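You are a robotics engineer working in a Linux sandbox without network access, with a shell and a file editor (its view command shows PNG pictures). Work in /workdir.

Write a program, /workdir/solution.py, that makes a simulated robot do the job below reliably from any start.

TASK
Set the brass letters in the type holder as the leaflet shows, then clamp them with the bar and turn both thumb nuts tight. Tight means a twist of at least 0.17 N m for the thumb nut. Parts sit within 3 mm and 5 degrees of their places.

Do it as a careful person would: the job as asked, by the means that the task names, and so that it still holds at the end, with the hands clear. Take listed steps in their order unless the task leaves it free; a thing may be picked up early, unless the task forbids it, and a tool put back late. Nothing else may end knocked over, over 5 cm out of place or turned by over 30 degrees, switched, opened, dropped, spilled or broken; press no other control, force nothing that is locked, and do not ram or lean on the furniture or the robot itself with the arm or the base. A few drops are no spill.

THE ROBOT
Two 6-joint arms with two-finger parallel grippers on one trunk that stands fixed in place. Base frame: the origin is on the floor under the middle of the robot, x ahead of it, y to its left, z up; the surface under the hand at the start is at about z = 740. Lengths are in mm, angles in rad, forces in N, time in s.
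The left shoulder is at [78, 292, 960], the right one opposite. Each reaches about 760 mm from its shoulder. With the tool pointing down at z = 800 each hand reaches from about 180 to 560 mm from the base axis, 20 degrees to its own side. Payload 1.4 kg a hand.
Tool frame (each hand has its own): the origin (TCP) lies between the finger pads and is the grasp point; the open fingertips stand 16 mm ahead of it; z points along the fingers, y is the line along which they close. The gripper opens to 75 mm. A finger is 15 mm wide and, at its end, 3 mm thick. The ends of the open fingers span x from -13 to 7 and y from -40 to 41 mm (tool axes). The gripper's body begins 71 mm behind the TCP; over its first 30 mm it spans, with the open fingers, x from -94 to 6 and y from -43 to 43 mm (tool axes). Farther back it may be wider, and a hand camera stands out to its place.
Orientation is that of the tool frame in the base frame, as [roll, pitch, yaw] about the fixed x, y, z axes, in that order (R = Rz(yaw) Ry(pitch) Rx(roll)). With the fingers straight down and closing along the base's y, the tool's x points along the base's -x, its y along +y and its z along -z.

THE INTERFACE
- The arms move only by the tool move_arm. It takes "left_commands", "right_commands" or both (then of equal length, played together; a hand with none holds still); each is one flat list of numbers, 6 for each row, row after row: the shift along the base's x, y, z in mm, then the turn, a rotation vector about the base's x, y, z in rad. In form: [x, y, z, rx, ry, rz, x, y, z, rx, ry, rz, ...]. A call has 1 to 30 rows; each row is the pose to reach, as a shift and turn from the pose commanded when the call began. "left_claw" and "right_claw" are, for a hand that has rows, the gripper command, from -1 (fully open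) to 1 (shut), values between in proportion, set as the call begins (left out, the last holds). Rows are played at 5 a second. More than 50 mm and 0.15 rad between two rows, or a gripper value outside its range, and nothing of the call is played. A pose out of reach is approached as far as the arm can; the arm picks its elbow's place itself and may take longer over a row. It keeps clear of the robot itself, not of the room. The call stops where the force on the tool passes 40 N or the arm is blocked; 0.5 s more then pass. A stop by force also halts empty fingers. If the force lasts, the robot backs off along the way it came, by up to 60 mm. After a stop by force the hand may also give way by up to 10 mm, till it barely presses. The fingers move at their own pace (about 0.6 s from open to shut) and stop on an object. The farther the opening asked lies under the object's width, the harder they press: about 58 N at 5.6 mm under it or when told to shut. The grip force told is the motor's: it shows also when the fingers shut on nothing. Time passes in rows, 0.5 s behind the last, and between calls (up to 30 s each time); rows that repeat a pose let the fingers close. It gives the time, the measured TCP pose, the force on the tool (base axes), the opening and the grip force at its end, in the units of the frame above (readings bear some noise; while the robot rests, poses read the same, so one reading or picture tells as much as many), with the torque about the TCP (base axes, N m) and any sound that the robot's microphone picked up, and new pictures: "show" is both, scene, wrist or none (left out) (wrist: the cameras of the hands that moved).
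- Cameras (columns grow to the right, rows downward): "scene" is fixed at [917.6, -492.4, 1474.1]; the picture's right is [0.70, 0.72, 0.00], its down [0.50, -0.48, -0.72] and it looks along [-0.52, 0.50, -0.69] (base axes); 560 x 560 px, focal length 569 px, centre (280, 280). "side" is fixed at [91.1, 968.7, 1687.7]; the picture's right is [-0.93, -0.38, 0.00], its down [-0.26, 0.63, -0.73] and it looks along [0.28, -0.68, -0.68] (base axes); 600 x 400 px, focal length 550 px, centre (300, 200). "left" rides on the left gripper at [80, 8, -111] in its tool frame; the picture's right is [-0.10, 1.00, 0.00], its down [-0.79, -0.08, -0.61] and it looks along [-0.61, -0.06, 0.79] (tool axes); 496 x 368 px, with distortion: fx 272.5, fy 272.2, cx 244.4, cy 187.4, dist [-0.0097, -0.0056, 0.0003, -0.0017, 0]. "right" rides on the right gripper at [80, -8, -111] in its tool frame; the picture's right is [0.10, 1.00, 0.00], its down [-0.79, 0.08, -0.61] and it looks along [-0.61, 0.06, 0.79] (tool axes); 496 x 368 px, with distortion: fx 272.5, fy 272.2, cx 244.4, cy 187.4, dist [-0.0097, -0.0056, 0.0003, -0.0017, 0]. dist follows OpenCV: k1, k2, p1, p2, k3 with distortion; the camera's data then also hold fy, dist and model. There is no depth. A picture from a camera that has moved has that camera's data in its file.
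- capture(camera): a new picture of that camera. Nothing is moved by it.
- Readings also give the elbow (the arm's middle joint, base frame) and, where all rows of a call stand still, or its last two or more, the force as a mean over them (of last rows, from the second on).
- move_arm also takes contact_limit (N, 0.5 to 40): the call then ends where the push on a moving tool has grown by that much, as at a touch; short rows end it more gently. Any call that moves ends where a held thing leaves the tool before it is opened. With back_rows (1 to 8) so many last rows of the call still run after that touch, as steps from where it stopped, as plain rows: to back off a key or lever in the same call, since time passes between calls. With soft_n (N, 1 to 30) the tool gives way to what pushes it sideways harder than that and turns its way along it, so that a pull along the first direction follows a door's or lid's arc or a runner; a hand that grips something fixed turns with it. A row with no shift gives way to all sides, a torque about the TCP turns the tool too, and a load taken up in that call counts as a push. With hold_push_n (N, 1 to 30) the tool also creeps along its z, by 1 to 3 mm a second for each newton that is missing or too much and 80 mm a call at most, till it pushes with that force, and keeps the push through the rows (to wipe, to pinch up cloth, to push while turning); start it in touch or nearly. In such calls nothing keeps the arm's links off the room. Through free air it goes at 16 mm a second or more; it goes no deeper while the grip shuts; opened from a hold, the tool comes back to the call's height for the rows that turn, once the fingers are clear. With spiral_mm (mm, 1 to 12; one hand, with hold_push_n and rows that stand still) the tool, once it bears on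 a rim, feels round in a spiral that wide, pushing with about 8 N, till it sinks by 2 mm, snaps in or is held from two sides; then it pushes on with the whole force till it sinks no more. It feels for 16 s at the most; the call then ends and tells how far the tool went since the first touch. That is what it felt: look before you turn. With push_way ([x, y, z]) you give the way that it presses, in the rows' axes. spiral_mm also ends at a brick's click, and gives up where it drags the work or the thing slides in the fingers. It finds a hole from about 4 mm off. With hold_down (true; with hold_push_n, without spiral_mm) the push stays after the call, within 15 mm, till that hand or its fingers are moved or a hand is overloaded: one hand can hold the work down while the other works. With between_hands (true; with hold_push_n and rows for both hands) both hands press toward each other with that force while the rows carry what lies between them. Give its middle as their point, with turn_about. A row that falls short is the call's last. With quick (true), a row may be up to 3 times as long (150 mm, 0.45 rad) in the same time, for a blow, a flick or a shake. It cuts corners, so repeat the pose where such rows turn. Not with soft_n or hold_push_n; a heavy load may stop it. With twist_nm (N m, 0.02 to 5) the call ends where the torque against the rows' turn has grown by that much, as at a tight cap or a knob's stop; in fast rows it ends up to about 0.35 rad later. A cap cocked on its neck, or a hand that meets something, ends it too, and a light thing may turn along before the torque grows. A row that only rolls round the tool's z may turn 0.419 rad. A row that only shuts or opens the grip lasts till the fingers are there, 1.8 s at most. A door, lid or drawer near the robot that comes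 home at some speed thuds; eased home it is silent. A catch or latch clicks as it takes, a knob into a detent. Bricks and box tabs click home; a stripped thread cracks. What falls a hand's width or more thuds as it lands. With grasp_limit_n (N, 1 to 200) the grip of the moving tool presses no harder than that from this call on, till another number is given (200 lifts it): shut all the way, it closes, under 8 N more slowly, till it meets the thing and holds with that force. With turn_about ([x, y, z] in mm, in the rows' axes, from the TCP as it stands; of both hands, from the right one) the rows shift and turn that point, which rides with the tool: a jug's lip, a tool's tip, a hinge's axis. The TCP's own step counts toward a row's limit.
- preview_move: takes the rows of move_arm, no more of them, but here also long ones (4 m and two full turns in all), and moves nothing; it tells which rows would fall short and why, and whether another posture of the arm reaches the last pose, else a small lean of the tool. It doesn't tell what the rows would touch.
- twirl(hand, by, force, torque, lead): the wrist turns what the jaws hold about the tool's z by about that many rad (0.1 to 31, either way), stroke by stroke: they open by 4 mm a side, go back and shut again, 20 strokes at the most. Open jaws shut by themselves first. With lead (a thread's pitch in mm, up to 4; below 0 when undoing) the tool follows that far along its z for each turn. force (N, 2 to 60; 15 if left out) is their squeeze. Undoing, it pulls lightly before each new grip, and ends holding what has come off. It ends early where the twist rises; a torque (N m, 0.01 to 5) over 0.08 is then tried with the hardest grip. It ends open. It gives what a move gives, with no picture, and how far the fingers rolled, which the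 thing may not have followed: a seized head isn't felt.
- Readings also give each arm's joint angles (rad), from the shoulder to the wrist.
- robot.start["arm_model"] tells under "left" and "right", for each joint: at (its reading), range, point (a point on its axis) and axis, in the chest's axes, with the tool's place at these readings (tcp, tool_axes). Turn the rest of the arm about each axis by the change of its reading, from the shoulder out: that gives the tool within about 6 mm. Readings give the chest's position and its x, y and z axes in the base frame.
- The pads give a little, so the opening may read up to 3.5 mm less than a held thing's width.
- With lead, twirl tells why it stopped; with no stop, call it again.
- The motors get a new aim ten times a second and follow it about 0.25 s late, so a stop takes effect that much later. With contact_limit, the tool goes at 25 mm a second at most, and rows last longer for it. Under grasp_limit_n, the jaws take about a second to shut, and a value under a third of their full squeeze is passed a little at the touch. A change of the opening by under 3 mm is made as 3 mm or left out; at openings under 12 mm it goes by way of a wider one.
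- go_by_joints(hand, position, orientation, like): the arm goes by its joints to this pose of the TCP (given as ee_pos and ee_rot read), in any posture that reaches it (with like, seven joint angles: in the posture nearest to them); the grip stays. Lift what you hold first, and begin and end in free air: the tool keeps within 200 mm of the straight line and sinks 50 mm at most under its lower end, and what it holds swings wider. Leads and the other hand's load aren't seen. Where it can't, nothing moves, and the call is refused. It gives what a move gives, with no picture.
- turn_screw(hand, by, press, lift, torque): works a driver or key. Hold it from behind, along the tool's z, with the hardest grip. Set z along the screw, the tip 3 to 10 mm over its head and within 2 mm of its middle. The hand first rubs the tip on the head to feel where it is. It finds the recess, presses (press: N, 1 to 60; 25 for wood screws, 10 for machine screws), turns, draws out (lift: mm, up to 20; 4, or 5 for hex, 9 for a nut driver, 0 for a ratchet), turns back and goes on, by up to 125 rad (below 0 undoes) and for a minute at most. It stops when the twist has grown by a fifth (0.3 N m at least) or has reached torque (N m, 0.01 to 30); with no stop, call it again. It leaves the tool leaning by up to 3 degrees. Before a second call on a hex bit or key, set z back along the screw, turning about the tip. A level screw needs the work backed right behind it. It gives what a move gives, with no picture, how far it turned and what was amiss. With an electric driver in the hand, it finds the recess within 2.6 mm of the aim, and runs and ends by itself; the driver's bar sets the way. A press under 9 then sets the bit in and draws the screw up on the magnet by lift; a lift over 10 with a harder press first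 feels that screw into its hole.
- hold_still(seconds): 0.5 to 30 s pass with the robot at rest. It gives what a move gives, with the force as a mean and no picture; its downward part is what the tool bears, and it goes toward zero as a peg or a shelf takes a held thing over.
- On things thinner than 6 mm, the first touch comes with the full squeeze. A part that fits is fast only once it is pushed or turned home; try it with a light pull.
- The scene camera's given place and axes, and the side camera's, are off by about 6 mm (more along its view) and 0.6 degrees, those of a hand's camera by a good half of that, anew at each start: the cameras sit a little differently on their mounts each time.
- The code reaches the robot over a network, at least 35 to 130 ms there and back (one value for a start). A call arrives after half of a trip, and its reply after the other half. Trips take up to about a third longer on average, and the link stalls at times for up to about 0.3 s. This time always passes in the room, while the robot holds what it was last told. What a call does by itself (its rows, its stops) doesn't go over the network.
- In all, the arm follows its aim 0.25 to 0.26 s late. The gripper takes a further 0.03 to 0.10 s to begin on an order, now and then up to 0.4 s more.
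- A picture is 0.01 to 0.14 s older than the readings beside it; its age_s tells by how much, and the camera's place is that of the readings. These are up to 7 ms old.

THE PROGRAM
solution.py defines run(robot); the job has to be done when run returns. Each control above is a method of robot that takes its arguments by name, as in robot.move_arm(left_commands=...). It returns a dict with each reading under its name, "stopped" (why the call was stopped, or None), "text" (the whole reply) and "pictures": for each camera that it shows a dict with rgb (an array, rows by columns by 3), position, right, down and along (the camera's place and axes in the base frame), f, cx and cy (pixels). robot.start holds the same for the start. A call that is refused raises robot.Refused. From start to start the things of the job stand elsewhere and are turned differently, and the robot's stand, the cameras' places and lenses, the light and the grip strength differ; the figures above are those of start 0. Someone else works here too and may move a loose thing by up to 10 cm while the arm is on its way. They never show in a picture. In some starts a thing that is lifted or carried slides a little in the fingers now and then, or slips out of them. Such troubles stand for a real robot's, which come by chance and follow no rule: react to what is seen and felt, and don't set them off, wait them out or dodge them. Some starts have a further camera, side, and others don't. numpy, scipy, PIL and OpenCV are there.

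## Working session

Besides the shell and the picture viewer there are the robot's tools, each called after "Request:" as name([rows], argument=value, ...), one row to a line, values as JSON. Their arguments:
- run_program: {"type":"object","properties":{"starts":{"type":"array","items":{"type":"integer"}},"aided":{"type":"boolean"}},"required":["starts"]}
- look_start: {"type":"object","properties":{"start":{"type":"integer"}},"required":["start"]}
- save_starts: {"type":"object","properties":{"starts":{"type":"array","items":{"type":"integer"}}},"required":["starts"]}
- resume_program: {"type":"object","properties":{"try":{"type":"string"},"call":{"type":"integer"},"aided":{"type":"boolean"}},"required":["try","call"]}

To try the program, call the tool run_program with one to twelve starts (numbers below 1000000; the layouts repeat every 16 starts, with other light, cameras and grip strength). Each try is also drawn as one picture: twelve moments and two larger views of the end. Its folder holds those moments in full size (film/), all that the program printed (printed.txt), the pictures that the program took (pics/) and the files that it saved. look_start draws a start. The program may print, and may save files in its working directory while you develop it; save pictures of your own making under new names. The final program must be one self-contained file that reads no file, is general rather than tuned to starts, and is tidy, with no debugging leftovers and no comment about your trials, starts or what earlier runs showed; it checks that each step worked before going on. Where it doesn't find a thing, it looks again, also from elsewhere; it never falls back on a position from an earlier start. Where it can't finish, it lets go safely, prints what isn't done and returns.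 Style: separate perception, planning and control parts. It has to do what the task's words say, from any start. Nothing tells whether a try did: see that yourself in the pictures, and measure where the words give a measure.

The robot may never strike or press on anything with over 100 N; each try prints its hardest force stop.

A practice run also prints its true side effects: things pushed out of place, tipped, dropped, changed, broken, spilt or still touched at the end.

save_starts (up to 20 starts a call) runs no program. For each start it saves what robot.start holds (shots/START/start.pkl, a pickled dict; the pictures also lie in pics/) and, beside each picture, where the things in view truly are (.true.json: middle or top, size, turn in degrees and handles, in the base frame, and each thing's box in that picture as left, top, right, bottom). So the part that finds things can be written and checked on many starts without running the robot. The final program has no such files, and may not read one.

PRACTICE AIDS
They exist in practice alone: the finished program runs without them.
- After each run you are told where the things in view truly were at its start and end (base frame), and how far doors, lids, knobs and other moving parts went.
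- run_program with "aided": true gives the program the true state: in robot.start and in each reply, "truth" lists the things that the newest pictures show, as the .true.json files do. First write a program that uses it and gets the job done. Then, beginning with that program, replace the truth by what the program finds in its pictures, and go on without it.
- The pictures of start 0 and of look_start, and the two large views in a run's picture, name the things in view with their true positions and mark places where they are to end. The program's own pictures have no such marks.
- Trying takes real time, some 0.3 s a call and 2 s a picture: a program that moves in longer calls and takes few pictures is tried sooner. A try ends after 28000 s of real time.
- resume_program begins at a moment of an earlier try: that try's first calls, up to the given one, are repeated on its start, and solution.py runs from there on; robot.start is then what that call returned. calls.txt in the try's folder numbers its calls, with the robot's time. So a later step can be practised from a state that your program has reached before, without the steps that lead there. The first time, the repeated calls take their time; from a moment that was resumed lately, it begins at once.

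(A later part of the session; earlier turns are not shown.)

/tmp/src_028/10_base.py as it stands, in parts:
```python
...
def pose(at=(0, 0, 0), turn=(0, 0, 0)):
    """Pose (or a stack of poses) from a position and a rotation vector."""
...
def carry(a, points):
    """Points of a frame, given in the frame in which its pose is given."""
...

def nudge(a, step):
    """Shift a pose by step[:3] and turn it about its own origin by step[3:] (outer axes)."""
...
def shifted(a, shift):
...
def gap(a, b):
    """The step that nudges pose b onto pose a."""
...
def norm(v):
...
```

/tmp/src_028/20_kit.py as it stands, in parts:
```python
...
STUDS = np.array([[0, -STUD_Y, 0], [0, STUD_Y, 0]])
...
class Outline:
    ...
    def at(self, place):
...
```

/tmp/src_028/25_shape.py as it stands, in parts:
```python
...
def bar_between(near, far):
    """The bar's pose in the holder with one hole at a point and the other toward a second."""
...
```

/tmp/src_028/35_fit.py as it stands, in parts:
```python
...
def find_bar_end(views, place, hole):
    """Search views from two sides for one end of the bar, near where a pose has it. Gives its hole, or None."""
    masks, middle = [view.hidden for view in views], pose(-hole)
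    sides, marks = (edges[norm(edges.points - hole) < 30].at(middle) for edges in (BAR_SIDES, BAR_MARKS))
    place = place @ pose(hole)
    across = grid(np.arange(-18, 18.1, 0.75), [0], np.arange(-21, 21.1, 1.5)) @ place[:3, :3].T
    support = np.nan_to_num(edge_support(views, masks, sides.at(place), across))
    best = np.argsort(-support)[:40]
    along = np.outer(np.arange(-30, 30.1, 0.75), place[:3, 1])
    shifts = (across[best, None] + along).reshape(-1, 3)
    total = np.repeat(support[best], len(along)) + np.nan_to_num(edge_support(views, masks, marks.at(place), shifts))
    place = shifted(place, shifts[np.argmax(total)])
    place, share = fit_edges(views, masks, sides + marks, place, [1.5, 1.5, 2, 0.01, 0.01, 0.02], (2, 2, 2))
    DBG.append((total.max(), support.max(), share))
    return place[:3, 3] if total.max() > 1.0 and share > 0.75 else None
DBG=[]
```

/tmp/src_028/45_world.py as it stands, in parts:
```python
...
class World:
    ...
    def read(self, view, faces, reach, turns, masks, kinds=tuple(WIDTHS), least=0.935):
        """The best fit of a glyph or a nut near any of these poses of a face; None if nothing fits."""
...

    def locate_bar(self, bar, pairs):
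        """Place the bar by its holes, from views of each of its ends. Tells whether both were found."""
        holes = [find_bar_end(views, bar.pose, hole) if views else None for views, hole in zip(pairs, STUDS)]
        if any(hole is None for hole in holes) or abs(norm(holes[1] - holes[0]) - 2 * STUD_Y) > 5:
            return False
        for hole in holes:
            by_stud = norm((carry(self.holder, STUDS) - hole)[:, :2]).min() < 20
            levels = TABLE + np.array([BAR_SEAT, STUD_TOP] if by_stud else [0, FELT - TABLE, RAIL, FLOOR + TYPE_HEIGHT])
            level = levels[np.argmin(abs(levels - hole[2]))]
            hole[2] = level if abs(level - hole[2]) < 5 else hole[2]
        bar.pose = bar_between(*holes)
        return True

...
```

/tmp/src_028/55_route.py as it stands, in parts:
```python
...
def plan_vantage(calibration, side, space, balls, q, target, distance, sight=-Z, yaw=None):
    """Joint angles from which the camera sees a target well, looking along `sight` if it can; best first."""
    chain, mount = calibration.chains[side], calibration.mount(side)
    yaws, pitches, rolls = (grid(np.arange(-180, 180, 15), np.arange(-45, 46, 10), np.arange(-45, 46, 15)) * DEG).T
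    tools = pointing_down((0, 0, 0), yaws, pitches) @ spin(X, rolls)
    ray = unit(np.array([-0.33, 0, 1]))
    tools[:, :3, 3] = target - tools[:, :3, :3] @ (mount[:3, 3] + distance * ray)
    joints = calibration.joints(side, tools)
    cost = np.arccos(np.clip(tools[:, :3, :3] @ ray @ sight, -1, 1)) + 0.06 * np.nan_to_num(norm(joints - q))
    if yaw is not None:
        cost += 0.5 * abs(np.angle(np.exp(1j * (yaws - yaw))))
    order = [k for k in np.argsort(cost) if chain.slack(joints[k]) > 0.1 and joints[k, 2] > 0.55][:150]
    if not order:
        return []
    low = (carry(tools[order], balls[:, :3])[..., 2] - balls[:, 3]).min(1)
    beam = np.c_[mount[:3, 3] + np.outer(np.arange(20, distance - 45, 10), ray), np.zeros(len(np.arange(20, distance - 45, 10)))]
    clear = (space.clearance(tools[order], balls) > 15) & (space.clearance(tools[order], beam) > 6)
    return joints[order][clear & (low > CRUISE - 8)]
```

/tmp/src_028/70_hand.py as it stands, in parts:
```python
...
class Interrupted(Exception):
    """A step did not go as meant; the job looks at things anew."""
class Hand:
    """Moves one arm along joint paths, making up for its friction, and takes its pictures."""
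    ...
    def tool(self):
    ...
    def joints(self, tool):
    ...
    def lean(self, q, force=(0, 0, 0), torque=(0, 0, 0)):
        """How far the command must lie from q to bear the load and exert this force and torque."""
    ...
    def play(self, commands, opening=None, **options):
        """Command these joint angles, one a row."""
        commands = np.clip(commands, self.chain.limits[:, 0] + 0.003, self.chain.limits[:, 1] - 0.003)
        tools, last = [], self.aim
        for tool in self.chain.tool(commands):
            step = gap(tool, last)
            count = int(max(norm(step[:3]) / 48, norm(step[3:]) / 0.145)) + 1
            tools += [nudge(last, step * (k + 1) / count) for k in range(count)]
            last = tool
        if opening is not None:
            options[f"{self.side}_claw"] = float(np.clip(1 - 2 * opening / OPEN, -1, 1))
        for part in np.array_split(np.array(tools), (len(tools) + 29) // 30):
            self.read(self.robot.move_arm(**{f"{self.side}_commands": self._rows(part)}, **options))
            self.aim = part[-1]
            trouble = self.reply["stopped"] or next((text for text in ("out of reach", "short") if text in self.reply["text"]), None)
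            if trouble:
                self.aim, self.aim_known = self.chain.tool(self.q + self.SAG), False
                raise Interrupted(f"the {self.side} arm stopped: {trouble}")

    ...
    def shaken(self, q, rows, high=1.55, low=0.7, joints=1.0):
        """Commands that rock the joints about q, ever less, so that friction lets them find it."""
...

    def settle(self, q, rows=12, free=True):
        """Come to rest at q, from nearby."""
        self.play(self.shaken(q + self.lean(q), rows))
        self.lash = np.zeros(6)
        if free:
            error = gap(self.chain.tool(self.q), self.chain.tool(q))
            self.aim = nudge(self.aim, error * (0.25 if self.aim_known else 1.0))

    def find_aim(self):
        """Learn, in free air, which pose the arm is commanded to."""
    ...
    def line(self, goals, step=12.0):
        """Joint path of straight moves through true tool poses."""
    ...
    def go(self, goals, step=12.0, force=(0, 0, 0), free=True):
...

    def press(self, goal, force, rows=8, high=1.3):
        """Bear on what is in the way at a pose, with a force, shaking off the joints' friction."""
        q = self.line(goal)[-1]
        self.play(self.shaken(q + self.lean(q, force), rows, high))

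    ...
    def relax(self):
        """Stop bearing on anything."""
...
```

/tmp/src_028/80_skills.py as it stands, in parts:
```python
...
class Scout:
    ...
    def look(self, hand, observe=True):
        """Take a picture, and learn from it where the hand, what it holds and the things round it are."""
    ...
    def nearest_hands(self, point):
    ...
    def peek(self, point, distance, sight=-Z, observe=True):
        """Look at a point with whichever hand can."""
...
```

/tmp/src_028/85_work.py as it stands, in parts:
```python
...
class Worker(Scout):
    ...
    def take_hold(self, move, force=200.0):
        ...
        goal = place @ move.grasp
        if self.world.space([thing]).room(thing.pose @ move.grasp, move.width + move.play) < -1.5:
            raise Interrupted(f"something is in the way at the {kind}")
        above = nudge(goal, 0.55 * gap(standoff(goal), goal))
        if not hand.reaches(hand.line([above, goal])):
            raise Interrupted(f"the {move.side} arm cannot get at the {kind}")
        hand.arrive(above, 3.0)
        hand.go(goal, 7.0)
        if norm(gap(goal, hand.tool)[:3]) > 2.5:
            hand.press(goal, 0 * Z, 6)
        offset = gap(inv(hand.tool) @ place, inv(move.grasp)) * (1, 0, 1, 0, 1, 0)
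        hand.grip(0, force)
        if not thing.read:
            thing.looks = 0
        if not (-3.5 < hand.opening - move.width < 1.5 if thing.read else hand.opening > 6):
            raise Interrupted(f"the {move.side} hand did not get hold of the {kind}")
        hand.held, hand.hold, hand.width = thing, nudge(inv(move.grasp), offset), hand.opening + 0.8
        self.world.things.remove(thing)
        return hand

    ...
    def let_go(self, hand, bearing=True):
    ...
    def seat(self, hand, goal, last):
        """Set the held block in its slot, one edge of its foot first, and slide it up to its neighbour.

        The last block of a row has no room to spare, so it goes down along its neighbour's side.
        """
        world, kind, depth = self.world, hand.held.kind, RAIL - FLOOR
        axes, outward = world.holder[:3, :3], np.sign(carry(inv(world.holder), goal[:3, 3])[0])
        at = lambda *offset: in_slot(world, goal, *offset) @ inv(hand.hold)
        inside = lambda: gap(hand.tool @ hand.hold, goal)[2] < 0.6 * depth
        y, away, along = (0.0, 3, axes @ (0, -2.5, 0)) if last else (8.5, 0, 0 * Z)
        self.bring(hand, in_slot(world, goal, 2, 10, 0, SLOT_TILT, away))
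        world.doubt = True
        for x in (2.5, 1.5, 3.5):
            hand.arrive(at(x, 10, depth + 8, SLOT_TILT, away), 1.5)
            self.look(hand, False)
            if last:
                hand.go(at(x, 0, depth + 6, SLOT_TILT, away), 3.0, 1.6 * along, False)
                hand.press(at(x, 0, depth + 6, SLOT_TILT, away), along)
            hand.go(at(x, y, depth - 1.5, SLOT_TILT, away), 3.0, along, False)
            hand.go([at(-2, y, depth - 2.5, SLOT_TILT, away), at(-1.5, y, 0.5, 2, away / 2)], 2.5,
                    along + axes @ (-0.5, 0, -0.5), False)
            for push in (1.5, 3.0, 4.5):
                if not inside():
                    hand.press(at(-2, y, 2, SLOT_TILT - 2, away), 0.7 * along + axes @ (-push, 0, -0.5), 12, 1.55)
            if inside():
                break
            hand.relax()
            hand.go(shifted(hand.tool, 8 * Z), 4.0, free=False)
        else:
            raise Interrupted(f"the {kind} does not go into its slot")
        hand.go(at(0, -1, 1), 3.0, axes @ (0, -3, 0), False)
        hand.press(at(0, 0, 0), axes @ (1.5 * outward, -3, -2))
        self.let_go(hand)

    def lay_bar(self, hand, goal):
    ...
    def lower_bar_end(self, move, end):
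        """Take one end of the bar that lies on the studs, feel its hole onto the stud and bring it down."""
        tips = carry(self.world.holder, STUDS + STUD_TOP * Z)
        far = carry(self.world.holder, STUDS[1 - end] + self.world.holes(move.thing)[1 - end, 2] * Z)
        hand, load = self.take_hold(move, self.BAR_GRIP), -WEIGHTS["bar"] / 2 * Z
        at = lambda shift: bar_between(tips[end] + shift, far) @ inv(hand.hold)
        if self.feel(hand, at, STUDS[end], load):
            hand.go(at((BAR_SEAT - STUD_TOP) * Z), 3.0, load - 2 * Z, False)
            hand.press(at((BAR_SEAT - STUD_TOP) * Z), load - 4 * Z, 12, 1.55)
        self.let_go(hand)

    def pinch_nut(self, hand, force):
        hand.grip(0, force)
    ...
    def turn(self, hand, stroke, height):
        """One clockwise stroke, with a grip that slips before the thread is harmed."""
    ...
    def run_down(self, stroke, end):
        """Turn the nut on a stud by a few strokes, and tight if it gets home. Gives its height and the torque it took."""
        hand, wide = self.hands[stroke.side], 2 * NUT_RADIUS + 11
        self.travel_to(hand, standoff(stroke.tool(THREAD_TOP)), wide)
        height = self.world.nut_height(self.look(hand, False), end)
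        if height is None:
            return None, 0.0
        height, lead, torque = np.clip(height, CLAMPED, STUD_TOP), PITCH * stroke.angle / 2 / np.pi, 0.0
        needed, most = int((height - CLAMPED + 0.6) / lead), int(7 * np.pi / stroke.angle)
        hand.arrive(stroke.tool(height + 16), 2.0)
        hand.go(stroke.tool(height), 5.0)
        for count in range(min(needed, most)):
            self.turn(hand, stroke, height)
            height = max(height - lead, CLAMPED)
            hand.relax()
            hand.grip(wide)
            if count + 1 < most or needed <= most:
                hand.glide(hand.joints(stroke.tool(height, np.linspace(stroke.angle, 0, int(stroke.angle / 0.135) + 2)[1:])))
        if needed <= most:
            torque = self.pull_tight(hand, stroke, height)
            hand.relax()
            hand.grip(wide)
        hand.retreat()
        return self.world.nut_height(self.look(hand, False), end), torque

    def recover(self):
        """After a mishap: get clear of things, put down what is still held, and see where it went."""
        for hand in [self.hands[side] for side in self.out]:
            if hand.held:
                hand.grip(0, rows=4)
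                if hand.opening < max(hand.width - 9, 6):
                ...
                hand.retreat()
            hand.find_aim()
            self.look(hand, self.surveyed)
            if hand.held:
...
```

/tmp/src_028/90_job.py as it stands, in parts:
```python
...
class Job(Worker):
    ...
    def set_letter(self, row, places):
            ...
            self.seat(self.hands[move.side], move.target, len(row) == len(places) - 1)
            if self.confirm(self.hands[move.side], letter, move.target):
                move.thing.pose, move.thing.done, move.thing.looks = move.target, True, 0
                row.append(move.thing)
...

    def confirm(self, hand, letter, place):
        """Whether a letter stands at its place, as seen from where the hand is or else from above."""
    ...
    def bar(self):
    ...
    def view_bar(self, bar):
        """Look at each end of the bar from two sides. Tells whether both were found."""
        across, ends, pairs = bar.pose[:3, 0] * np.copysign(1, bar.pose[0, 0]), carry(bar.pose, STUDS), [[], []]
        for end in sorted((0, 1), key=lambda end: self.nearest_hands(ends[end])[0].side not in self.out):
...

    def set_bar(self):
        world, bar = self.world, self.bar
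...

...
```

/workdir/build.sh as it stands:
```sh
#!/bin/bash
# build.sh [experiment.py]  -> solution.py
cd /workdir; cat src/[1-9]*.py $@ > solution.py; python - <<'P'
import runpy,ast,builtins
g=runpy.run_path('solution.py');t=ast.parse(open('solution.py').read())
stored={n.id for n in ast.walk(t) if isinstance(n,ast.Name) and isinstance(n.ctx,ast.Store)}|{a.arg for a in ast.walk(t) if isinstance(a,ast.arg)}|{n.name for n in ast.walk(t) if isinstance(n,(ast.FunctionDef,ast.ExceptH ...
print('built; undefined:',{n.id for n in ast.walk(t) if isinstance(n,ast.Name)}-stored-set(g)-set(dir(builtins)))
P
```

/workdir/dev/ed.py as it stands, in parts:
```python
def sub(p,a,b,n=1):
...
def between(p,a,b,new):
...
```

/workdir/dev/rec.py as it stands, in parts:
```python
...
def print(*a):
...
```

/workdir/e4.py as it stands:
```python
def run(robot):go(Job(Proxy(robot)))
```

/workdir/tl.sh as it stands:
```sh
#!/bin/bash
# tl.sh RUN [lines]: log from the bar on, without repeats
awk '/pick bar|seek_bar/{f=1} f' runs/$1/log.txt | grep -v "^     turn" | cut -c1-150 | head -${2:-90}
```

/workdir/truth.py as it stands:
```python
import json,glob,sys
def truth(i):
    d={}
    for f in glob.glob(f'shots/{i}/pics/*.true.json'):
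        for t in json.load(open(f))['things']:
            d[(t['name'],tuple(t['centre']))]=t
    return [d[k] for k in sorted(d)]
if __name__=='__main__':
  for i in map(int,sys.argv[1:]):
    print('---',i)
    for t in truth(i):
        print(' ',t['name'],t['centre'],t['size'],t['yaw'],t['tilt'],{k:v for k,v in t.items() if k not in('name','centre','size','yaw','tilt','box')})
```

```bash
cd /workdir && ./tl.sh 028_start15 900 | grep -v "^       \|look #\|sank\|preview" | cut -c1-130 | head -44; cat dev/lib.py | head -40; cat n3.py
```

```text
  pick bar(413,-462,760) right w21 cost 1.4 last  [t1317 c724]
  lay_bar   [t1331 c733]
     bar end #152 None 0.95 0.52 0.70
     bar end #152 [427.5  37.6 776.2] 1.10 0.60 0.78
     locate_bar False [-0.8 -0.1 40.3 -0.8 -0.1 38.9] [431.2 -95.2 783.6]
  seek_bar   [t1365 c755]
     bar end #157 None 0.08 0.04 0.16
     bar end #157 None 0.51 0.48 0.47
     locate_bar False [ 123.9 -312.9  -13.9  124.2 -312.9  -10.7] [ 565.7 -404.   731.7]
  seek_bar   [t1392 c770]
     bar end #165 [ 434.3 -186.9  759.1] 1.11 0.53 0.80
     bar end #165 None 0.98 0.35 0.81
     locate_bar False [ 2.3 30.4 31.6 -2.  30.3 28.9] [431.1 -64.6 774.3]
  seek_bar   [t1439 c794]
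     bar end #174 [ 434.1 -186.4  759.6] 1.19 0.62 0.88
     bar end #174 [427.1  37.6 777.3] 1.21 0.60 0.92
     locate_bar True [-0.7 21.1 16.  -0.7 19.9 39. ] [430.6 -75.  771.5]
  lower_bar_end 0  [t1505 c825]
  pick bar(431,-75,771) right w21 cost 0.5 last  [t1505 c825]
     bar end #179 None 1.08 0.49 0.69
     bar end #179 None 0.76 0.38 0.52
     locate_bar False [-1.3  0.  30.7 -1.1 -0.8 50.1] [430.8 -95.8 784.4]
  seek_bar   [t1554 c854]
     bar end #184 [ 433.9 -207.2  775.2] 1.27 0.61 0.87
     bar end #184 [428.   17.5 758.2] 1.08 0.59 0.81
     locate_bar True [-1.6  0.4 37.  -0.4 -0.3 19. ] [430.9 -94.8 772. ]
  lower_bar_end 0  [t1577 c869]
  pick bar(431,-95,772) right w21 cost 0.3 last  [t1577 c869]
     bar end #189 [ 434.9 -207.4  757.5] 1.06 0.62 0.85
     bar end #189 [428.1  18.1 757.8] 1.07 0.61 0.89
     locate_bar True [-0.5  0.2 19.  -0.3  0.2 19. ] [431.5 -94.9 763. ]
  pick nut!(439,-360,753) right w24 cost 1.3 last  [t1623 c897]
  start_nut right 180  [t1636 c905]
     nut_height 30.7
     nut_height 28.3
     nut_height 27.4
     pull_tight 0.06 read 0.03 0.02 0.02 -0.05 -0.01 0.00 0.02 0.00 0.01 -0.03 -0.01 0.04 -0.01 -0.03 tilt 0 angle 180
     nut_height 26.8
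     nut_height 27.1
     pull_tight 0.05 read 0.05 0.00 0.00 -0.01 0.06 0.03 -0.01 0.03 0.01 -0.02 0.04 0.02 -0.01 0.05 tilt 0 angle 180
     nut_height 25.7
     nut_height 26.3
     pull_tight 0.29 read 0.06 0.03 -0.01 0.03 0.01 -0.02 0.04 0.02 -0.01 0.05 -0.01 -0.01 0.00 0.28 tilt 0 angle 180
     nut_height 27.6
import glob,pickle,sys,time
import numpy as np
np.set_printoptions(precision=2,suppress=True,linewidth=190)
for f in sorted(glob.glob('/workdir/src/[1-8]*.py')): exec(compile(open(f).read(),f,'exec'))
sys.path.insert(0,'/workdir')
from mont import mont
def reading(r,side): return pose(r[side+'_ee_pos'],Rotation.from_euler('xyz',r[side+'_ee_rot']).as_rotvec())
def canvas(v,S=2): return cv2.resize(np.clip(v.rgb[:,:,::-1],0,255).astype(np.uint8),None,fx=S,fy=S,interpolation=cv2.INTER_CUBIC)
def dots(im,px,S=2,col=(0,255,0)):
    for p in np.round((px+.5)*S-.5).astype(int):
        if 0<=p[0]<im.shape[1] and 0<=p[1]<im.shape[0]: im[p[1],p[0]]=col
    return im
def edgeof(im,mask,S=2,col=(255,0,255)):
    m=cv2.resize(mask.astype(np.uint8),None,fx=S,fy=S,interpolation=cv2.INTER_NEAREST);im[cv2.dilate(m,None)!=m]=col;return im
def loadrec(path):
    D=pickle.load(open(path+'/rec.pkl','rb'));return D
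def mkview(r):
    return View(dict(r['pic'],rgb=cv2.imdecode(r['png'],1)),r['side'],r['opening'])
from truth import truth
GOOD=['runs/015_start0','runs/015_start15','runs/015_start5','runs/015_start2','runs/015_start11','runs/014_start13']
def dataset(path):
    """views with their located cameras, truth (my frame), world"""
    D=loadrec(path);w=World(D['start']);w.calibration.__dict__.update({k:v for k,v in D['cal'].items() if k!='chains'});cal=w.calibration
    V=[]
    # relocate with the final calibration
    saved=cal.records;x=cal.x.copy();cov=cal.cov.copy();cal.solve=lambda:None
    for r in D['rec']:
        cal.records={s:[0]*20 for s in SIDES}
        v=mkview(r);v.support=cal.locate(v,r['q'],r['lash']);v.tag=r['tag'];v.raw=cv2.imdecode(r['png'],1);V.append(v)
    T=truth(int(path.split('start')[1])%16);H=[t for t in T if 'holder' in t['name']][0]
    M=w.holder@pose((-H['centre'][0],-H['centre'][1],-740));out=[]
    for t in T:
        if 'letter' in t['name']:
            out.append(dict(letter=t['name'].split()[1].upper(),centre=carry(M,t['centre']),tilt=t['tilt'],yaw=(t['yaw']+90)*DEG+heading(M[:3,0]),foot=t['foot_top_z'][0]))
    return w,V,out
def quickset(path):
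    D=loadrec(path);S=pickle.load(open(path+'/ds.pkl','rb'));w=World(D['start']);w.calibration.__dict__.update({k:v for k,v in D['cal'].items() if k!='chains'});V=[]
    for r,(c,t,n,tag) in zip(D['rec'],S['views']):
        v=mkview(r);w.calibration.foresee(v,r['q'],r['lash']);v.camera,v.tool,v.support,v.tag=c,t,n,tag;V.append(v)
    return w,V,S['T']
from dev.lib import *
def load(run,call=None):
    D=loadrec('runs/'+run);call=call or max(D['states']);S=pickle.loads(D['states'][call]);w=World(D['start']);w.calibration.__dict__.update(S['cal'])
    w.things=[Thing(**t) for t in S['things']];return w,D
if __name__=='__main__':
  for run in ('024_start2','024_start0'):
    w,D=load(run)
    for t in w.things:
        if t.kind=='nut' and not t.done and not t.upright:
            print(run,t.middle,t.pose[:3,2],'tray',carry(inv(w.calibration.fixture(2)),t.middle))
            G=grasps_of('nut')[0]
            for least in (0,-2,-4,-50):
                c=grasp_costs(w,t,[t.pose],least,8.0)[0];k=np.argwhere(np.isfinite(c))
                print(' least',least,len(k),'min %.2f'%c.min(),'pitches',sorted(set((k[:,1]%19*10-90).tolist())),'yaws',sorted(set((k[:,1]//19*15).tolist())))
```

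```bash
cd /workdir && grep -n "def bar_between" -A8 src/*.py; cat dev/ed.py; cat > /tmp/ed1.py <<'E'
from dev.ed import *
sub('src/70_hand.py','''                self.aim, self.aim_known = self.chain.tool(self.q + self.SAG), False
                raise''','''                self.forget_aim()
                raise''')
sub('src/70_hand.py','''    def settle(self, q, rows=12, free=True):
        """Come to rest at q, from nearby."""
        self.play(self.shaken(q + self.lean(q), rows))
        self.lash = np.zeros(6)
        if free:
            error = gap(self.chain.tool(self.q), self.chain.tool(q))
            self.aim = nudge(self.aim, error * (0.25 if self.aim_known else 1.0))

''','''    def settle(self, q, rows, high=1.55):
        """Come to rest at q, from nearby. Where the arm ends up tells where it is commanded to."""
        self.play(self.shaken(q + self.lean(q), rows, high))
        self.lash = np.zeros(6)
        error = gap(self.chain.tool(self.q), self.chain.tool(q))
        self.aim = nudge(self.aim, error * (np.interp(norm(error[:3]), (2, 4), (0.25, 0.6)) if self.aim_known else 1.0))

    def forget_aim(self):
        self.aim, self.aim_known = self.chain.tool(self.q + self.SAG), False

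''')
sub('src/70_hand.py','''    def press(self, goal''','''    def close_in(self, goal):
        """Make up what still lacks to a pose, rocking only gently, for the fingers are round a part."""
        for _ in range(3):
            if norm(gap(goal, self.tool)[:3]) > 2.5:
                self.settle(self.line(goal)[-1], 6, 1.3)

    def press(self, goal''')
sub('src/85_work.py','''        if norm(gap(goal, hand.tool)[:3]) > 2.5:
            hand.press(goal, 0 * Z, 6)
''','''        hand.close_in(goal)
''')
sub('src/85_work.py','''            raise Interrupted(f"the {move.side} hand did not get hold''','''            thing.sure = False
            raise Interrupted(f"the {move.side} hand did not get hold''')
sub('src/85_work.py','''        inside = lambda: gap(hand.tool @ hand.hold, goal)[2] < 0.6 * depth
''','''        height = lambda: gap(hand.tool @ hand.hold, goal)[2]
''')
sub('src/85_work.py','''                if not inside():
''','''                if height() > 0.6 * depth:
''')
sub('src/85_work.py','''            if inside():
                break
            hand.relax()
            hand.go(shifted(hand.tool, 8 * Z), 4.0, free=False)
        else:
            raise Interrupted(f"the {kind} does not go into its slot")
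        hand.go(at(0, -1, 1), 3.0, axes @ (0, -3, 0), False)
        hand.press(at(0, 0, 0), axes @ (1.5 * outward, -3, -2))
        self.let_go(hand)
''','''            if height() < 0.6 * depth:
                hand.go(at(0, -1, 0), 3.0, axes @ (0, -3, -0.8), False)
                hand.press(at(0, 0, 0), axes @ (1.5 * outward, -3, -2))
                if height() < 0.3 * depth:
                    return self.let_go(hand)
            hand.relax()
            hand.go(shifted(hand.tool, 8 * Z), 4.0, free=False)
        raise Interrupted(f"the {kind} does not go into its slot")
''')
sub('src/85_work.py','''load - 4 * Z, 12, 1.55)
        self.let_go(hand)
''','''load - 4 * Z, 12, 1.55)
        self.let_go(hand)
        move.thing.pose = bar_between(carry(move.thing.pose, STUDS[end]), far)
''')
sub('src/85_work.py','''        for count in range(min(needed, most)):
            self.turn(hand, stroke, height)
''','''        for count in range(min(needed, most)):
            hand.close_in(stroke.tool(height))
            self.turn(hand, stroke, height)
''')
sub('src/85_work.py','''        if needed <= most:
            torque =''','''        if needed <= most:
            hand.close_in(stroke.tool(height))
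            torque =''')
sub('src/85_work.py','''            hand.find_aim()
            self.look(hand, self.surveyed)''','''            hand.forget_aim()
            hand.find_aim()
            self.look(hand, self.surveyed)''')
sub('src/90_job.py','''            if self.confirm(self.hands[move.side], letter, move.target):
''','''            move.thing.sure = self.confirm(self.hands[move.side], letter, move.target)
            if move.thing.sure:
''')
sub('src/90_job.py','''        """Look at each end of the bar from two sides. Tells whether both were found."""
''','''        """Look at each end of the bar from two sides, and if need be from two others. Tells whether both were found."""
''')
between('src/90_job.py','''        across, ends, pairs = bar.pose''','''    def set_bar''','''        across, ends, holes = bar.pose[:3, 0] * np.copysign(1, bar.pose[0, 0]), carry(bar.pose, STUDS), [None, None]
        for end in sorted((0, 1), key=lambda end: self.nearest_hands(ends[end])[0].side not in self.out):
            for distance, slants in ((170, (0, 0.65)), (200, (0.9, 0.25))):
                if holes[end] is None:
                    views = [self.peek(ends[end], distance, aslant * across - Z, observe=False) for aslant in slants]
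                    holes[end] = find_bar_end(views, bar.pose, STUDS[end]) if all(views) else None
        return self.world.locate_bar(bar, holes)

''')
sub('src/45_world.py','''    def locate_bar(self, bar, pairs):
        """Place the bar by its holes, from views of each of its ends. Tells whether both were found."""
        holes = [find_bar_end(views, bar.pose, hole) if views else None for views, hole in zip(pairs, STUDS)]
''','''    def locate_bar(self, bar, holes):
        """Place the bar by where its holes were seen. Tells whether that fits."""
''')
sub('src/35_fit.py','total.max() > 1.0 and share > 0.75','total.max() > 0.9 and share > 0.7')
sub('src/55_route.py','''    if yaw is not None:
''','''    cost += 0.4 * np.exp((0.55 - np.nan_to_num(joints[:, 2])) / 0.12)
    if yaw is not None:
''')
E
grep -n "settle(" src/*.py
```

```text
src/25_shape.py:102:def bar_between(near, far):
src/25_shape.py-103-    """The bar's pose in the holder with one hole at a point and the other toward a second."""
src/25_shape.py-104-    along = unit(far - near) * np.copysign(1, far[1] - near[1])
src/25_shape.py-105-    across = unit(np.cross(along, Z))
src/25_shape.py-106-    place = pose(near + STUD_Y * unit(far - near))
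src/25_shape.py-107-    place[:3, :3] = np.c_[across, along, np.cross(across, along)]
src/25_shape.py-108-    return place
src/25_shape.py-109-
src/25_shape.py-110-
def sub(p,a,b,n=1):
    p='/workdir/'+p;s=open(p).read()
    if s.count(a)<1 or (n and s.count(a)!=n):print('FAILED sub',p,repr(a[:70]),s.count(a));return
    open(p,'w').write(s.replace(a,b))
def between(p,a,b,new):
    p='/workdir/'+p;s=open(p).read()
    try:i=s.index(a);j=s.index(b,i+1) if b else len(s)
    except ValueError:print('FAILED between',p,a,b);return
    open(p,'w').write(s[:i]+new+s[j:])
src/70_hand.py:117:    def settle(self, q, rows=12, free=True):
src/70_hand.py:129:            self.settle(q, 20)
src/70_hand.py:169:                self.settle(self.joints(goal), rows)
```

```bash
cd /workdir && python - <<'E'
s=open('/tmp/ed1.py').read()
i=s.index("sub('src/55_route.py'")
open('/tmp/ed1.py','w').write(s[:i])
E
PYTHONPATH=. python /tmp/ed1.py && cat >> dev/rec.py <<'E'
_ci=Hand.close_in
def _close_in(s,goal):
    a=gap(s.tool,goal)[:3];n=s.robot.n;_ci(s,goal)
    if s.robot.n>n:print('     close_in',a,'x%d'%(s.robot.n-n),gap(s.tool,goal)[:3])
Hand.close_in=_close_in
_gr=Hand.grip
def _grip(s,opening,*a,**k):
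    _gr(s,opening,*a,**k)
    if opening==0 and not 16<s.opening<25:print('     shut to %.1f'%s.opening)
Hand.grip=_grip
E
./build.sh dev/rec.py e4.py; diff -r /tmp/src_028 src | grep -c '^[<>]'
```

```text
built; undefined: set()
68
```

Request:
run_program(starts=[16,17,18,19,21,22,23,24])

```text
start 16: the program ran to its end; ended at 1486 s after 783 calls; force stops 0; side effects: none; picture: runs/029_start16/film.png
truly, at the start (base frame, mm): type holder middle [480.0, -5.0, 758.0], turned -90.0 degrees; letter o block middle [311.0, 354.0, 763.0], turned 70.0 degrees; letter r block middle [412.0, 258.0, 763.0], turned -102.0 degrees; letter r block middle [547.0, -220.0, 763.0], turned -90.0 degrees; letter a block middle [536.0, 395.0, 763.0], turned -89.0 degrees; letter v block middle [352.0, -220.0, 763.0], turned -90.0 degrees; letter e block middle [618.0, 265.0, 749.0], turned 98.0 degrees; letter l block middle [413.0, 293.0, 763.0], turned -91.0 degrees; letter a block middle [537.0, 218.0, 763.0], turned -90.0 degrees; letter t block middle [417.0, -220.0, 763.0], turned -90.0 degrees; letter e block middle [324.0, 152.0, 750.0], turned -7.0 degrees; letter l block middle [264.0, 256.0, 750.0], turned 110.0 degrees; letter i block middle [464.0, 436.0, 746.0], turned -51.0 degrees; letter e block middle [529.0, 256.0, 763.0], turned -138.0 degrees; letter r block middle [482.0, -220.0, 763.0], turned -90.0 degrees; clamp bar middle [450.0, -370.0, 760.0], turned 0.0 degrees
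truly, at the end (base frame, mm): type holder middle [480.0, -5.0, 758.0], turned -90.0 degrees; letter o block middle [501.0, -65.0, 763.0], turned -90.0 degrees; letter r block middle [501.0, -24.0, 763.0], turned -90.0 degrees; letter r block middle [547.0, -220.0, 763.0], turned -90.0 degrees; letter a block middle [459.0, -59.0, 763.0], turned -90.0 degrees; letter v block middle [501.0, 17.0, 763.0], turned -90.0 degrees; letter e block middle [358.0, -3.0, 755.0], turned -31.0 degrees; letter l block middle [501.0, 54.0, 763.0], turned -90.0 degrees; letter a block middle [501.0, -4.0, 763.0], turned -90.0 degrees; letter t block middle [459.0, -39.0, 763.0], turned -90.0 degrees; letter e block middle [459.0, -20.0, 763.0], turned -90.0 degrees; letter l block middle [332.0, -102.0, 755.0], turned -131.0 degrees; letter i block middle [464.0, 436.0, 746.0], turned -51.0 degrees; letter e block middle [501.0, 37.0, 763.0], turned -90.0 degrees; letter r block middle [501.0, -44.0, 763.0], turned -90.0 degrees; clamp bar middle [450.0, -370.0, 760.0], turned 0.0 degrees
Not done: setting LIER of ATELIER; laying the bar; tightening the right nut; tightening the left nut.
END t1486 call 783 mishaps 1 rows ['ORRAVEL', 'ATE'] F!(476,231,763) I(460,439,747 t90) I!(346,293,763) bar(457,-367,760) nut(483,

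start 17: the program ran to its end; ended at 2188 s after 1119 calls; force stops 0; side effects: none; picture: runs/029_start17/film.png
truly, at the start (base frame, mm): type holder middle [380.0, -55.0, 758.0], turned -90.0 degrees; letter o block middle [264.0, 304.0, 763.0], turned 100.0 degrees; letter r block middle [449.0, 175.0, 763.0], turned -152.0 degrees; letter r block middle [447.0, -270.0, 763.0], turned -90.0 degrees; letter a block middle [496.0, 355.0, 755.0], turned 179.0 degrees; letter v block middle [252.0, -270.0, 763.0], turned -90.0 degrees; letter e block middle [173.0, 232.0, 749.0], turned -37.0 degrees; letter l block middle [309.0, 152.0, 763.0], turned 141.0 degrees; letter a block middle [235.0, 191.0, 763.0], turned 39.0 degrees; letter t block middle [181.0, -336.0, 755.0], turned -50.0 degrees; letter e block middle [343.0, 341.0, 763.0], turned 161.0 degrees; letter l block middle [214.0, 155.0, 763.0], turned -99.0 degrees; letter i block middle [208.0, 300.0, 763.0], turned 179.0 degrees; letter e block middle [344.0, 219.0, 763.0], turned -101.0 degrees; letter r block middle [382.0, -270.0, 763.0], turned -90.0 degrees; clamp bar middle [350.0, -420.0, 760.0], turned 0.0 degrees
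truly, at the end (base frame, mm): type holder middle [380.0, -55.0, 758.0], turned -90.0 degrees; letter o block middle [401.0, -115.0, 763.0], turned 90.0 degrees; letter r block middle [359.0, -3.0, 763.0], turned -90.0 degrees; letter r block middle [401.0, -74.0, 763.0], turned -90.0 degrees; letter a block middle [359.0, -109.0, 763.0], turned -90.0 degrees; letter v block middle [401.0, -33.0, 763.0], turned -90.0 degrees; letter e block middle [359.0, -22.0, 763.0], turned -90.0 degrees; letter l block middle [359.0, -53.0, 763.0], turned -90.0 degrees; letter a block middle [401.0, -54.0, 763.0], turned -90.0 degrees; letter t block middle [359.0, -89.0, 763.0], turned -90.0 degrees; letter e block middle [359.0, -70.0, 763.0], turned -90.0 degrees; letter l block middle [401.0, 6.0, 763.0], turned -90.0 degrees; letter i block middle [359.0, -38.0, 763.0], turned 90.0 degrees; letter e block middle [401.0, -13.0, 763.0], turned -90.0 degrees; letter r block middle [401.0, -94.0, 763.0], turned -90.0 degrees; clamp bar middle [380.0, -56.0, 763.0], turned 90.0 degrees
The type is set and clamped.
END t2188 call 1119 mishaps 11 rows ['ORRAVEL', 'ATELIER'] F!(384,169,763) P!(255,236,763)

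start 18: the program ran to its end; ended at 2492 s after 1206 calls; force stops 0; side effects: none; picture: runs/029_start18/film.png
truly, at the start (base frame, mm): type holder middle [530.0, -5.0, 758.0], turned -90.0 degrees; letter o block middle [382.0, 335.0, 763.0], turned -170.0 degrees; letter r block middle [403.0, 220.0, 763.0], turned -90.0 degrees; letter r block middle [397.0, -459.0, 755.0], turned -74.0 degrees; letter a block middle [586.0, 424.0, 750.0], turned -57.0 degrees; letter v block middle [532.0, -453.0, 755.0], turned 13.0 degrees; letter e block middle [643.0, 297.0, 763.0], turned -98.0 degrees; letter l block middle [573.0, 274.0, 763.0], turned 79.0 degrees; letter a block middle [365.0, 287.0, 763.0], turned -179.0 degrees; letter t block middle [467.0, -220.0, 763.0], turned -90.0 degrees; letter e block middle [399.0, 180.0, 763.0], turned 166.0 degrees; letter l block middle [471.0, 250.0, 763.0], turned 120.0 degrees; letter i block middle [473.0, 140.0, 746.0], turned -28.0 degrees; letter e block middle [607.0, 219.0, 763.0], turned 28.0 degrees; letter r block middle [532.0, -220.0, 763.0], turned -90.0 degrees; clamp bar middle [500.0, -370.0, 760.0], turned 0.0 degrees
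truly, at the end (base frame, mm): type holder middle [530.0, -5.0, 758.0], turned -90.0 degrees; letter o block middle [551.0, -65.0, 763.0], turned -90.0 degrees; letter r block middle [551.0, -24.0, 763.0], turned -90.0 degrees; letter r block middle [509.0, 47.0, 763.0], turned -90.0 degrees; letter a block middle [551.0, -4.0, 763.0], turned -90.0 degrees; letter v block middle [551.0, 17.0, 763.0], turned -90.0 degrees; letter e block middle [509.0, 28.0, 763.0], turned -90.0 degrees; letter l block middle [509.0, -3.0, 763.0], turned -90.0 degrees; letter a block middle [508.0, -59.0, 763.0], turned -90.0 degrees; letter t block middle [509.0, -39.0, 763.0], turned -90.0 degrees; letter e block middle [509.0, -20.0, 763.0], turned -90.0 degrees; letter l block middle [551.0, 54.0, 763.0], turned -90.0 degrees; letter i block middle [509.0, 12.0, 763.0], turned 90.0 degrees; letter e block middle [551.0, 37.0, 763.0], turned -90.0 degrees; letter r block middle [551.0, -44.0, 763.0], turned -90.0 degrees; clamp bar middle [530.0, -6.0, 763.0], turned 90.0 degrees
The type is set and clamped.
END t2492 call 1206 mishaps 7 rows ['ORRAVEL', 'ATELIER'] F!(532,221,763) P!(401,286,763)

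start 19: the program ran to its end; ended at 1160 s after 647 calls; force stops 0; side effects: none; picture: runs/029_start19/film.png
truly, at the start (base frame, mm): type holder middle [380.0, -5.0, 758.0], turned -90.0 degrees; letter o block middle [421.0, 327.0, 763.0], turned 94.0 degrees; letter r block middle [398.0, 227.0, 763.0], turned 38.0 degrees; letter r block middle [256.0, -435.0, 755.0], turned 105.0 degrees; letter a block middle [279.0, 332.0, 763.0], turned -130.0 degrees; letter v block middle [190.0, -242.0, 755.0], turned -13.0 degrees; letter e block middle [542.0, 258.0, 755.0], turned 81.0 degrees; letter l block middle [209.0, 233.0, 763.0], turned -2.0 degrees; letter a block middle [301.0, 267.0, 763.0], turned -64.0 degrees; letter t block middle [192.0, -292.0, 755.0], turned -87.0 degrees; letter e block middle [371.0, 362.0, 763.0], turned 26.0 degrees; letter l block middle [282.0, 217.0, 763.0], turned -89.0 degrees; letter i block middle [307.0, 130.0, 750.0], turned 4.0 degrees; letter e block middle [448.0, 260.0, 763.0], turned 102.0 degrees; letter r block middle [382.0, -220.0, 763.0], turned -90.0 degrees; clamp bar middle [350.0, -370.0, 760.0], turned 0.0 degrees
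truly, at the end (base frame, mm): type holder middle [380.0, -5.0, 758.0], turned -90.0 degrees; letter o block middle [401.0, -65.0, 763.0], turned -90.0 degrees; letter r block middle [398.0, 227.0, 763.0], turned 38.0 degrees; letter r block middle [401.0, -24.0, 763.0], turned -90.0 degrees; letter a block middle [359.0, -59.0, 763.0], turned -90.0 degrees; letter v block middle [401.0, 17.0, 763.0], turned -90.0 degrees; letter e block middle [359.0, -20.0, 763.0], turned -90.0 degrees; letter l block middle [401.0, 55.0, 763.0], turned -90.0 degrees; letter a block middle [401.0, -4.0, 763.0], turned -90.0 degrees; letter t block middle [359.0, -39.0, 763.0], turned -90.0 degrees; letter e block middle [401.0, 37.0, 763.0], turned -90.0 degrees; letter l block middle [256.0, -221.0, 758.0], turned 152.0 degrees; letter i block middle [363.0, -252.0, 763.0], turned 32.0 degrees; letter e block middle [448.0, 260.0, 763.0], turned 102.0 degrees; letter r block middle [401.0, -44.0, 763.0], turned -90.0 degrees; clamp bar middle [350.0, -370.0, 760.0], turned 0.0 degrees
Not done: setting LIER of ATELIER; laying the bar; tightening the right nut; tightening the left nut.
END t1160 call 647 mishaps 61 rows ['ORRAVEL', 'ATE'] F!(350,211,763) R!(402,218,763) E!(453,249,763) P!(220,277,763) bar(338,-378

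start 21: the program ran to its end; ended at 2856 s after 1421 calls; force stops 0; side effects: none; picture: runs/029_start21/film.png
truly, at the start (base frame, mm): type holder middle [480.0, -105.0, 758.0], turned -90.0 degrees; letter o block middle [353.0, 250.0, 763.0], turned -90.0 degrees; letter r block middle [353.0, 120.0, 763.0], turned -90.0 degrees; letter r block middle [547.0, -320.0, 763.0], turned -90.0 degrees; letter a block middle [423.0, 234.0, 763.0], turned 98.0 degrees; letter v block middle [458.0, -539.0, 755.0], turned 65.0 degrees; letter e block middle [534.0, 109.0, 763.0], turned 65.0 degrees; letter l block middle [523.0, 190.0, 763.0], turned -144.0 degrees; letter a block middle [586.0, 170.0, 763.0], turned 93.0 degrees; letter t block middle [282.0, -400.0, 755.0], turned 120.0 degrees; letter e block middle [416.0, 45.0, 750.0], turned 166.0 degrees; letter l block middle [308.0, 184.0, 763.0], turned -169.0 degrees; letter i block middle [413.0, 292.0, 763.0], turned -128.0 degrees; letter e block middle [424.0, 127.0, 763.0], turned 60.0 degrees; letter r block middle [482.0, -320.0, 763.0], turned -90.0 degrees; clamp bar middle [450.0, -470.0, 760.0], turned 0.0 degrees
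truly, at the end (base frame, mm): type holder middle [480.0, -105.0, 758.0], turned -90.0 degrees; letter o block middle [501.0, -165.0, 763.0], turned -90.0 degrees; letter r block middle [458.0, -53.0, 763.0], turned -90.0 degrees; letter r block middle [501.0, -124.0, 763.0], turned -90.0 degrees; letter a block middle [501.0, -104.0, 763.0], turned -90.0 degrees; letter v block middle [501.0, -83.0, 763.0], turned -90.0 degrees; letter e block middle [459.0, -120.0, 763.0], turned -90.0 degrees; letter l block middle [459.0, -103.0, 763.0], turned -90.0 degrees; letter a block middle [459.0, -159.0, 763.0], turned -90.0 degrees; letter t block middle [459.0, -139.0, 763.0], turned -90.0 degrees; letter e block middle [459.0, -72.0, 763.0], turned -90.0 degrees; letter l block middle [501.0, -45.0, 763.0], turned -90.0 degrees; letter i block middle [459.0, -88.0, 763.0], turned -90.0 degrees; letter e block middle [501.0, -63.0, 763.0], turned -90.0 degrees; letter r block middle [501.0, -144.0, 763.0], turned -90.0 degrees; clamp bar middle [480.0, -105.0, 763.0], turned 90.0 degrees
The type is set and clamped.
END t2856 call 1421 mishaps 16 rows ['ORRAVEL', 'ATELIER'] F!(482,117,763) P!(352,182,763)

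start 22: the program ran to its end; ended at 2391 s after 1239 calls; force stops 0; side effects: none; picture: runs/029_start22/film.png
truly, at the start (base frame, mm): type holder middle [530.0, -5.0, 758.0], turned -90.0 degrees; letter o block middle [485.0, 331.0, 763.0], turned -26.0 degrees; letter r block middle [355.0, 285.0, 763.0], turned -117.0 degrees; letter r block middle [597.0, -220.0, 763.0], turned -90.0 degrees; letter a block middle [431.0, 427.0, 750.0], turned 19.0 degrees; letter v block middle [330.0, -303.0, 755.0], turned -62.0 degrees; letter e block middle [512.0, 271.0, 763.0], turned 90.0 degrees; letter l block middle [464.0, 259.0, 763.0], turned 73.0 degrees; letter a block middle [403.0, 231.0, 763.0], turned 20.0 degrees; letter t block middle [616.0, -445.0, 755.0], turned 61.0 degrees; letter e block middle [616.0, 329.0, 763.0], turned 106.0 degrees; letter l block middle [354.0, 240.0, 763.0], turned 134.0 degrees; letter i block middle [411.0, 169.0, 763.0], turned 68.0 degrees; letter e block middle [593.0, 247.0, 763.0], turned 99.0 degrees; letter r block middle [416.0, -443.0, 755.0], turned -172.0 degrees; clamp bar middle [500.0, -370.0, 760.0], turned 0.0 degrees
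truly, at the end (base frame, mm): type holder middle [530.0, -5.0, 758.0], turned -90.0 degrees; letter o block middle [551.0, -65.0, 763.0], turned 90.0 degrees; letter r block middle [550.0, -24.0, 763.0], turned -90.0 degrees; letter r block middle [509.0, 47.0, 763.0], turned -90.0 degrees; letter a block middle [508.0, -59.0, 763.0], turned -90.0 degrees; letter v block middle [551.0, 17.0, 763.0], turned -90.0 degrees; letter e block middle [551.0, 37.0, 763.0], turned -90.0 degrees; letter l block middle [551.0, 54.0, 763.0], turned -90.0 degrees; letter a block middle [551.0, -4.0, 763.0], turned -90.0 degrees; letter t block middle [508.0, -39.0, 763.0], turned -90.0 degrees; letter e block middle [509.0, 28.0, 763.0], turned -90.0 degrees; letter l block middle [509.0, -3.0, 763.0], turned -90.0 degrees; letter i block middle [509.0, 12.0, 763.0], turned 90.0 degrees; letter e block middle [509.0, -20.0, 763.0], turned -90.0 degrees; letter r block middle [551.0, -44.0, 763.0], turned -90.0 degrees; clamp bar middle [530.0, -6.0, 763.0], turned 90.0 degrees
The type is set and clamped.
END t2391 call 1239 mishaps 6 rows ['ORRAVEL', 'ATELIER'] F!(529,213,763) P!(397,276,763)

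start 23: the program ran to its end; ended at 1884 s after 955 calls; force stops 0; side effects: none; picture: runs/029_start23/film.png
truly, at the start (base frame, mm): type holder middle [430.0, -5.0, 758.0], turned -90.0 degrees; letter o block middle [503.0, 325.0, 763.0], turned 155.0 degrees; letter r block middle [259.0, 225.0, 763.0], turned 160.0 degrees; letter r block middle [497.0, -220.0, 763.0], turned -90.0 degrees; letter a block middle [214.0, 372.0, 750.0], turned -90.0 degrees; letter v block middle [302.0, -220.0, 763.0], turned -90.0 degrees; letter e block middle [531.0, 224.0, 763.0], turned 56.0 degrees; letter l block middle [389.0, 248.0, 763.0], turned -43.0 degrees; letter a block middle [572.0, 308.0, 750.0], turned 87.0 degrees; letter t block middle [367.0, -220.0, 763.0], turned -90.0 degrees; letter e block middle [455.0, 384.0, 763.0], turned -146.0 degrees; letter l block middle [463.0, 287.0, 763.0], turned 177.0 degrees; letter i block middle [390.0, 378.0, 763.0], turned 104.0 degrees; letter e block middle [423.0, 287.0, 763.0], turned 77.0 degrees; letter r block middle [432.0, -220.0, 763.0], turned -90.0 degrees; clamp bar middle [400.0, -370.0, 760.0], turned 0.0 degrees
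truly, at the end (base frame, mm): type holder middle [430.0, -5.0, 758.0], turned -90.0 degrees; letter o block middle [451.0, -65.0, 763.0], turned 90.0 degrees; letter r block middle [409.0, 47.0, 763.0], turned -90.0 degrees; letter r block middle [451.0, -24.0, 763.0], turned -90.0 degrees; letter a block middle [409.0, -59.0, 763.0], turned -90.0 degrees; letter v block middle [451.0, 17.0, 763.0], turned -90.0 degrees; letter e block middle [409.0, -20.0, 763.0], turned -90.0 degrees; letter l block middle [451.0, 54.0, 763.0], turned -90.0 degrees; letter a block middle [451.0, -4.0, 763.0], turned -90.0 degrees; letter t block middle [409.0, -39.0, 763.0], turned -90.0 degrees; letter e block middle [409.0, 28.0, 763.0], turned -90.0 degrees; letter l block middle [409.0, -3.0, 763.0], turned -90.0 degrees; letter i block middle [409.0, 12.0, 763.0], turned -90.0 degrees; letter e block middle [451.0, 37.0, 763.0], turned -90.0 degrees; letter r block middle [451.0, -44.0, 763.0], turned -90.0 degrees; clamp bar middle [430.0, -6.0, 763.0], turned 90.0 degrees
The type is set and clamped.
END t1884 call 955 mishaps 0 rows ['ORRAVEL', 'ATELIER'] F!(442,216,763) P!(311,281,763) lump?(455,-186,761)

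start 24: the program ran to its end; ended at 3511 s after 2446 calls; force stops 0; side effects: none; picture: runs/029_start24/film.png
truly, at the start (base frame, mm): type holder middle [530.0, -155.0, 758.0], turned -90.0 degrees; letter o block middle [438.0, 237.0, 763.0], turned -7.0 degrees; letter r block middle [353.0, 65.0, 755.0], turned 1.0 degrees; letter r block middle [565.0, -590.0, 755.0], turned 177.0 degrees; letter a block middle [545.0, 276.0, 750.0], turned -156.0 degrees; letter v block middle [337.0, -372.0, 759.0], turned 41.0 degrees; letter e block middle [650.0, 116.0, 763.0], turned 129.0 degrees; letter l block middle [432.0, 45.0, 763.0], turned -27.0 degrees; letter a block middle [459.0, 106.0, 763.0], turned -176.0 degrees; letter t block middle [458.0, -607.0, 755.0], turned 158.0 degrees; letter e block middle [650.0, 191.0, 763.0], turned -61.0 degrees; letter l block middle [495.0, 77.0, 763.0], turned -90.0 degrees; letter i block middle [480.0, 238.0, 763.0], turned -108.0 degrees; letter e block middle [506.0, 141.0, 763.0], turned 108.0 degrees; letter r block middle [532.0, -370.0, 763.0], turned -90.0 degrees; clamp bar middle [500.0, -520.0, 760.0], turned 0.0 degrees
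truly, at the end (base frame, mm): type holder middle [530.0, -155.0, 758.0], turned -90.0 degrees; letter o block middle [438.0, 237.0, 763.0], turned -7.0 degrees; letter r block middle [353.0, 65.0, 755.0], turned 1.0 degrees; letter r block middle [565.0, -590.0, 755.0], turned 177.0 degrees; letter a block middle [545.0, 276.0, 750.0], turned -156.0 degrees; letter v block middle [337.0, -372.0, 759.0], turned 41.0 degrees; letter e block middle [650.0, 116.0, 763.0], turned 129.0 degrees; letter l block middle [432.0, 45.0, 763.0], turned -27.0 degrees; letter a block middle [459.0, 106.0, 763.0], turned -176.0 degrees; letter t block middle [458.0, -607.0, 755.0], turned 158.0 degrees; letter e block middle [650.0, 191.0, 763.0], turned -61.0 degrees; letter l block middle [495.0, 77.0, 763.0], turned -90.0 degrees; letter i block middle [480.0, 238.0, 763.0], turned -108.0 degrees; letter e block middle [506.0, 141.0, 763.0], turned 108.0 degrees; letter r block middle [532.0, -370.0, 763.0], turned -90.0 degrees; clamp bar middle [500.0, -520.0, 760.0], turned 0.0 degrees
DEV LIMIT
END t3511 call 2446 mishaps 23 rows ['', ''] A!(457,109,763) L!(430,48,763) L!(493,81,763) E!(504,144,763) F(541,75,763) E(648,122
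```

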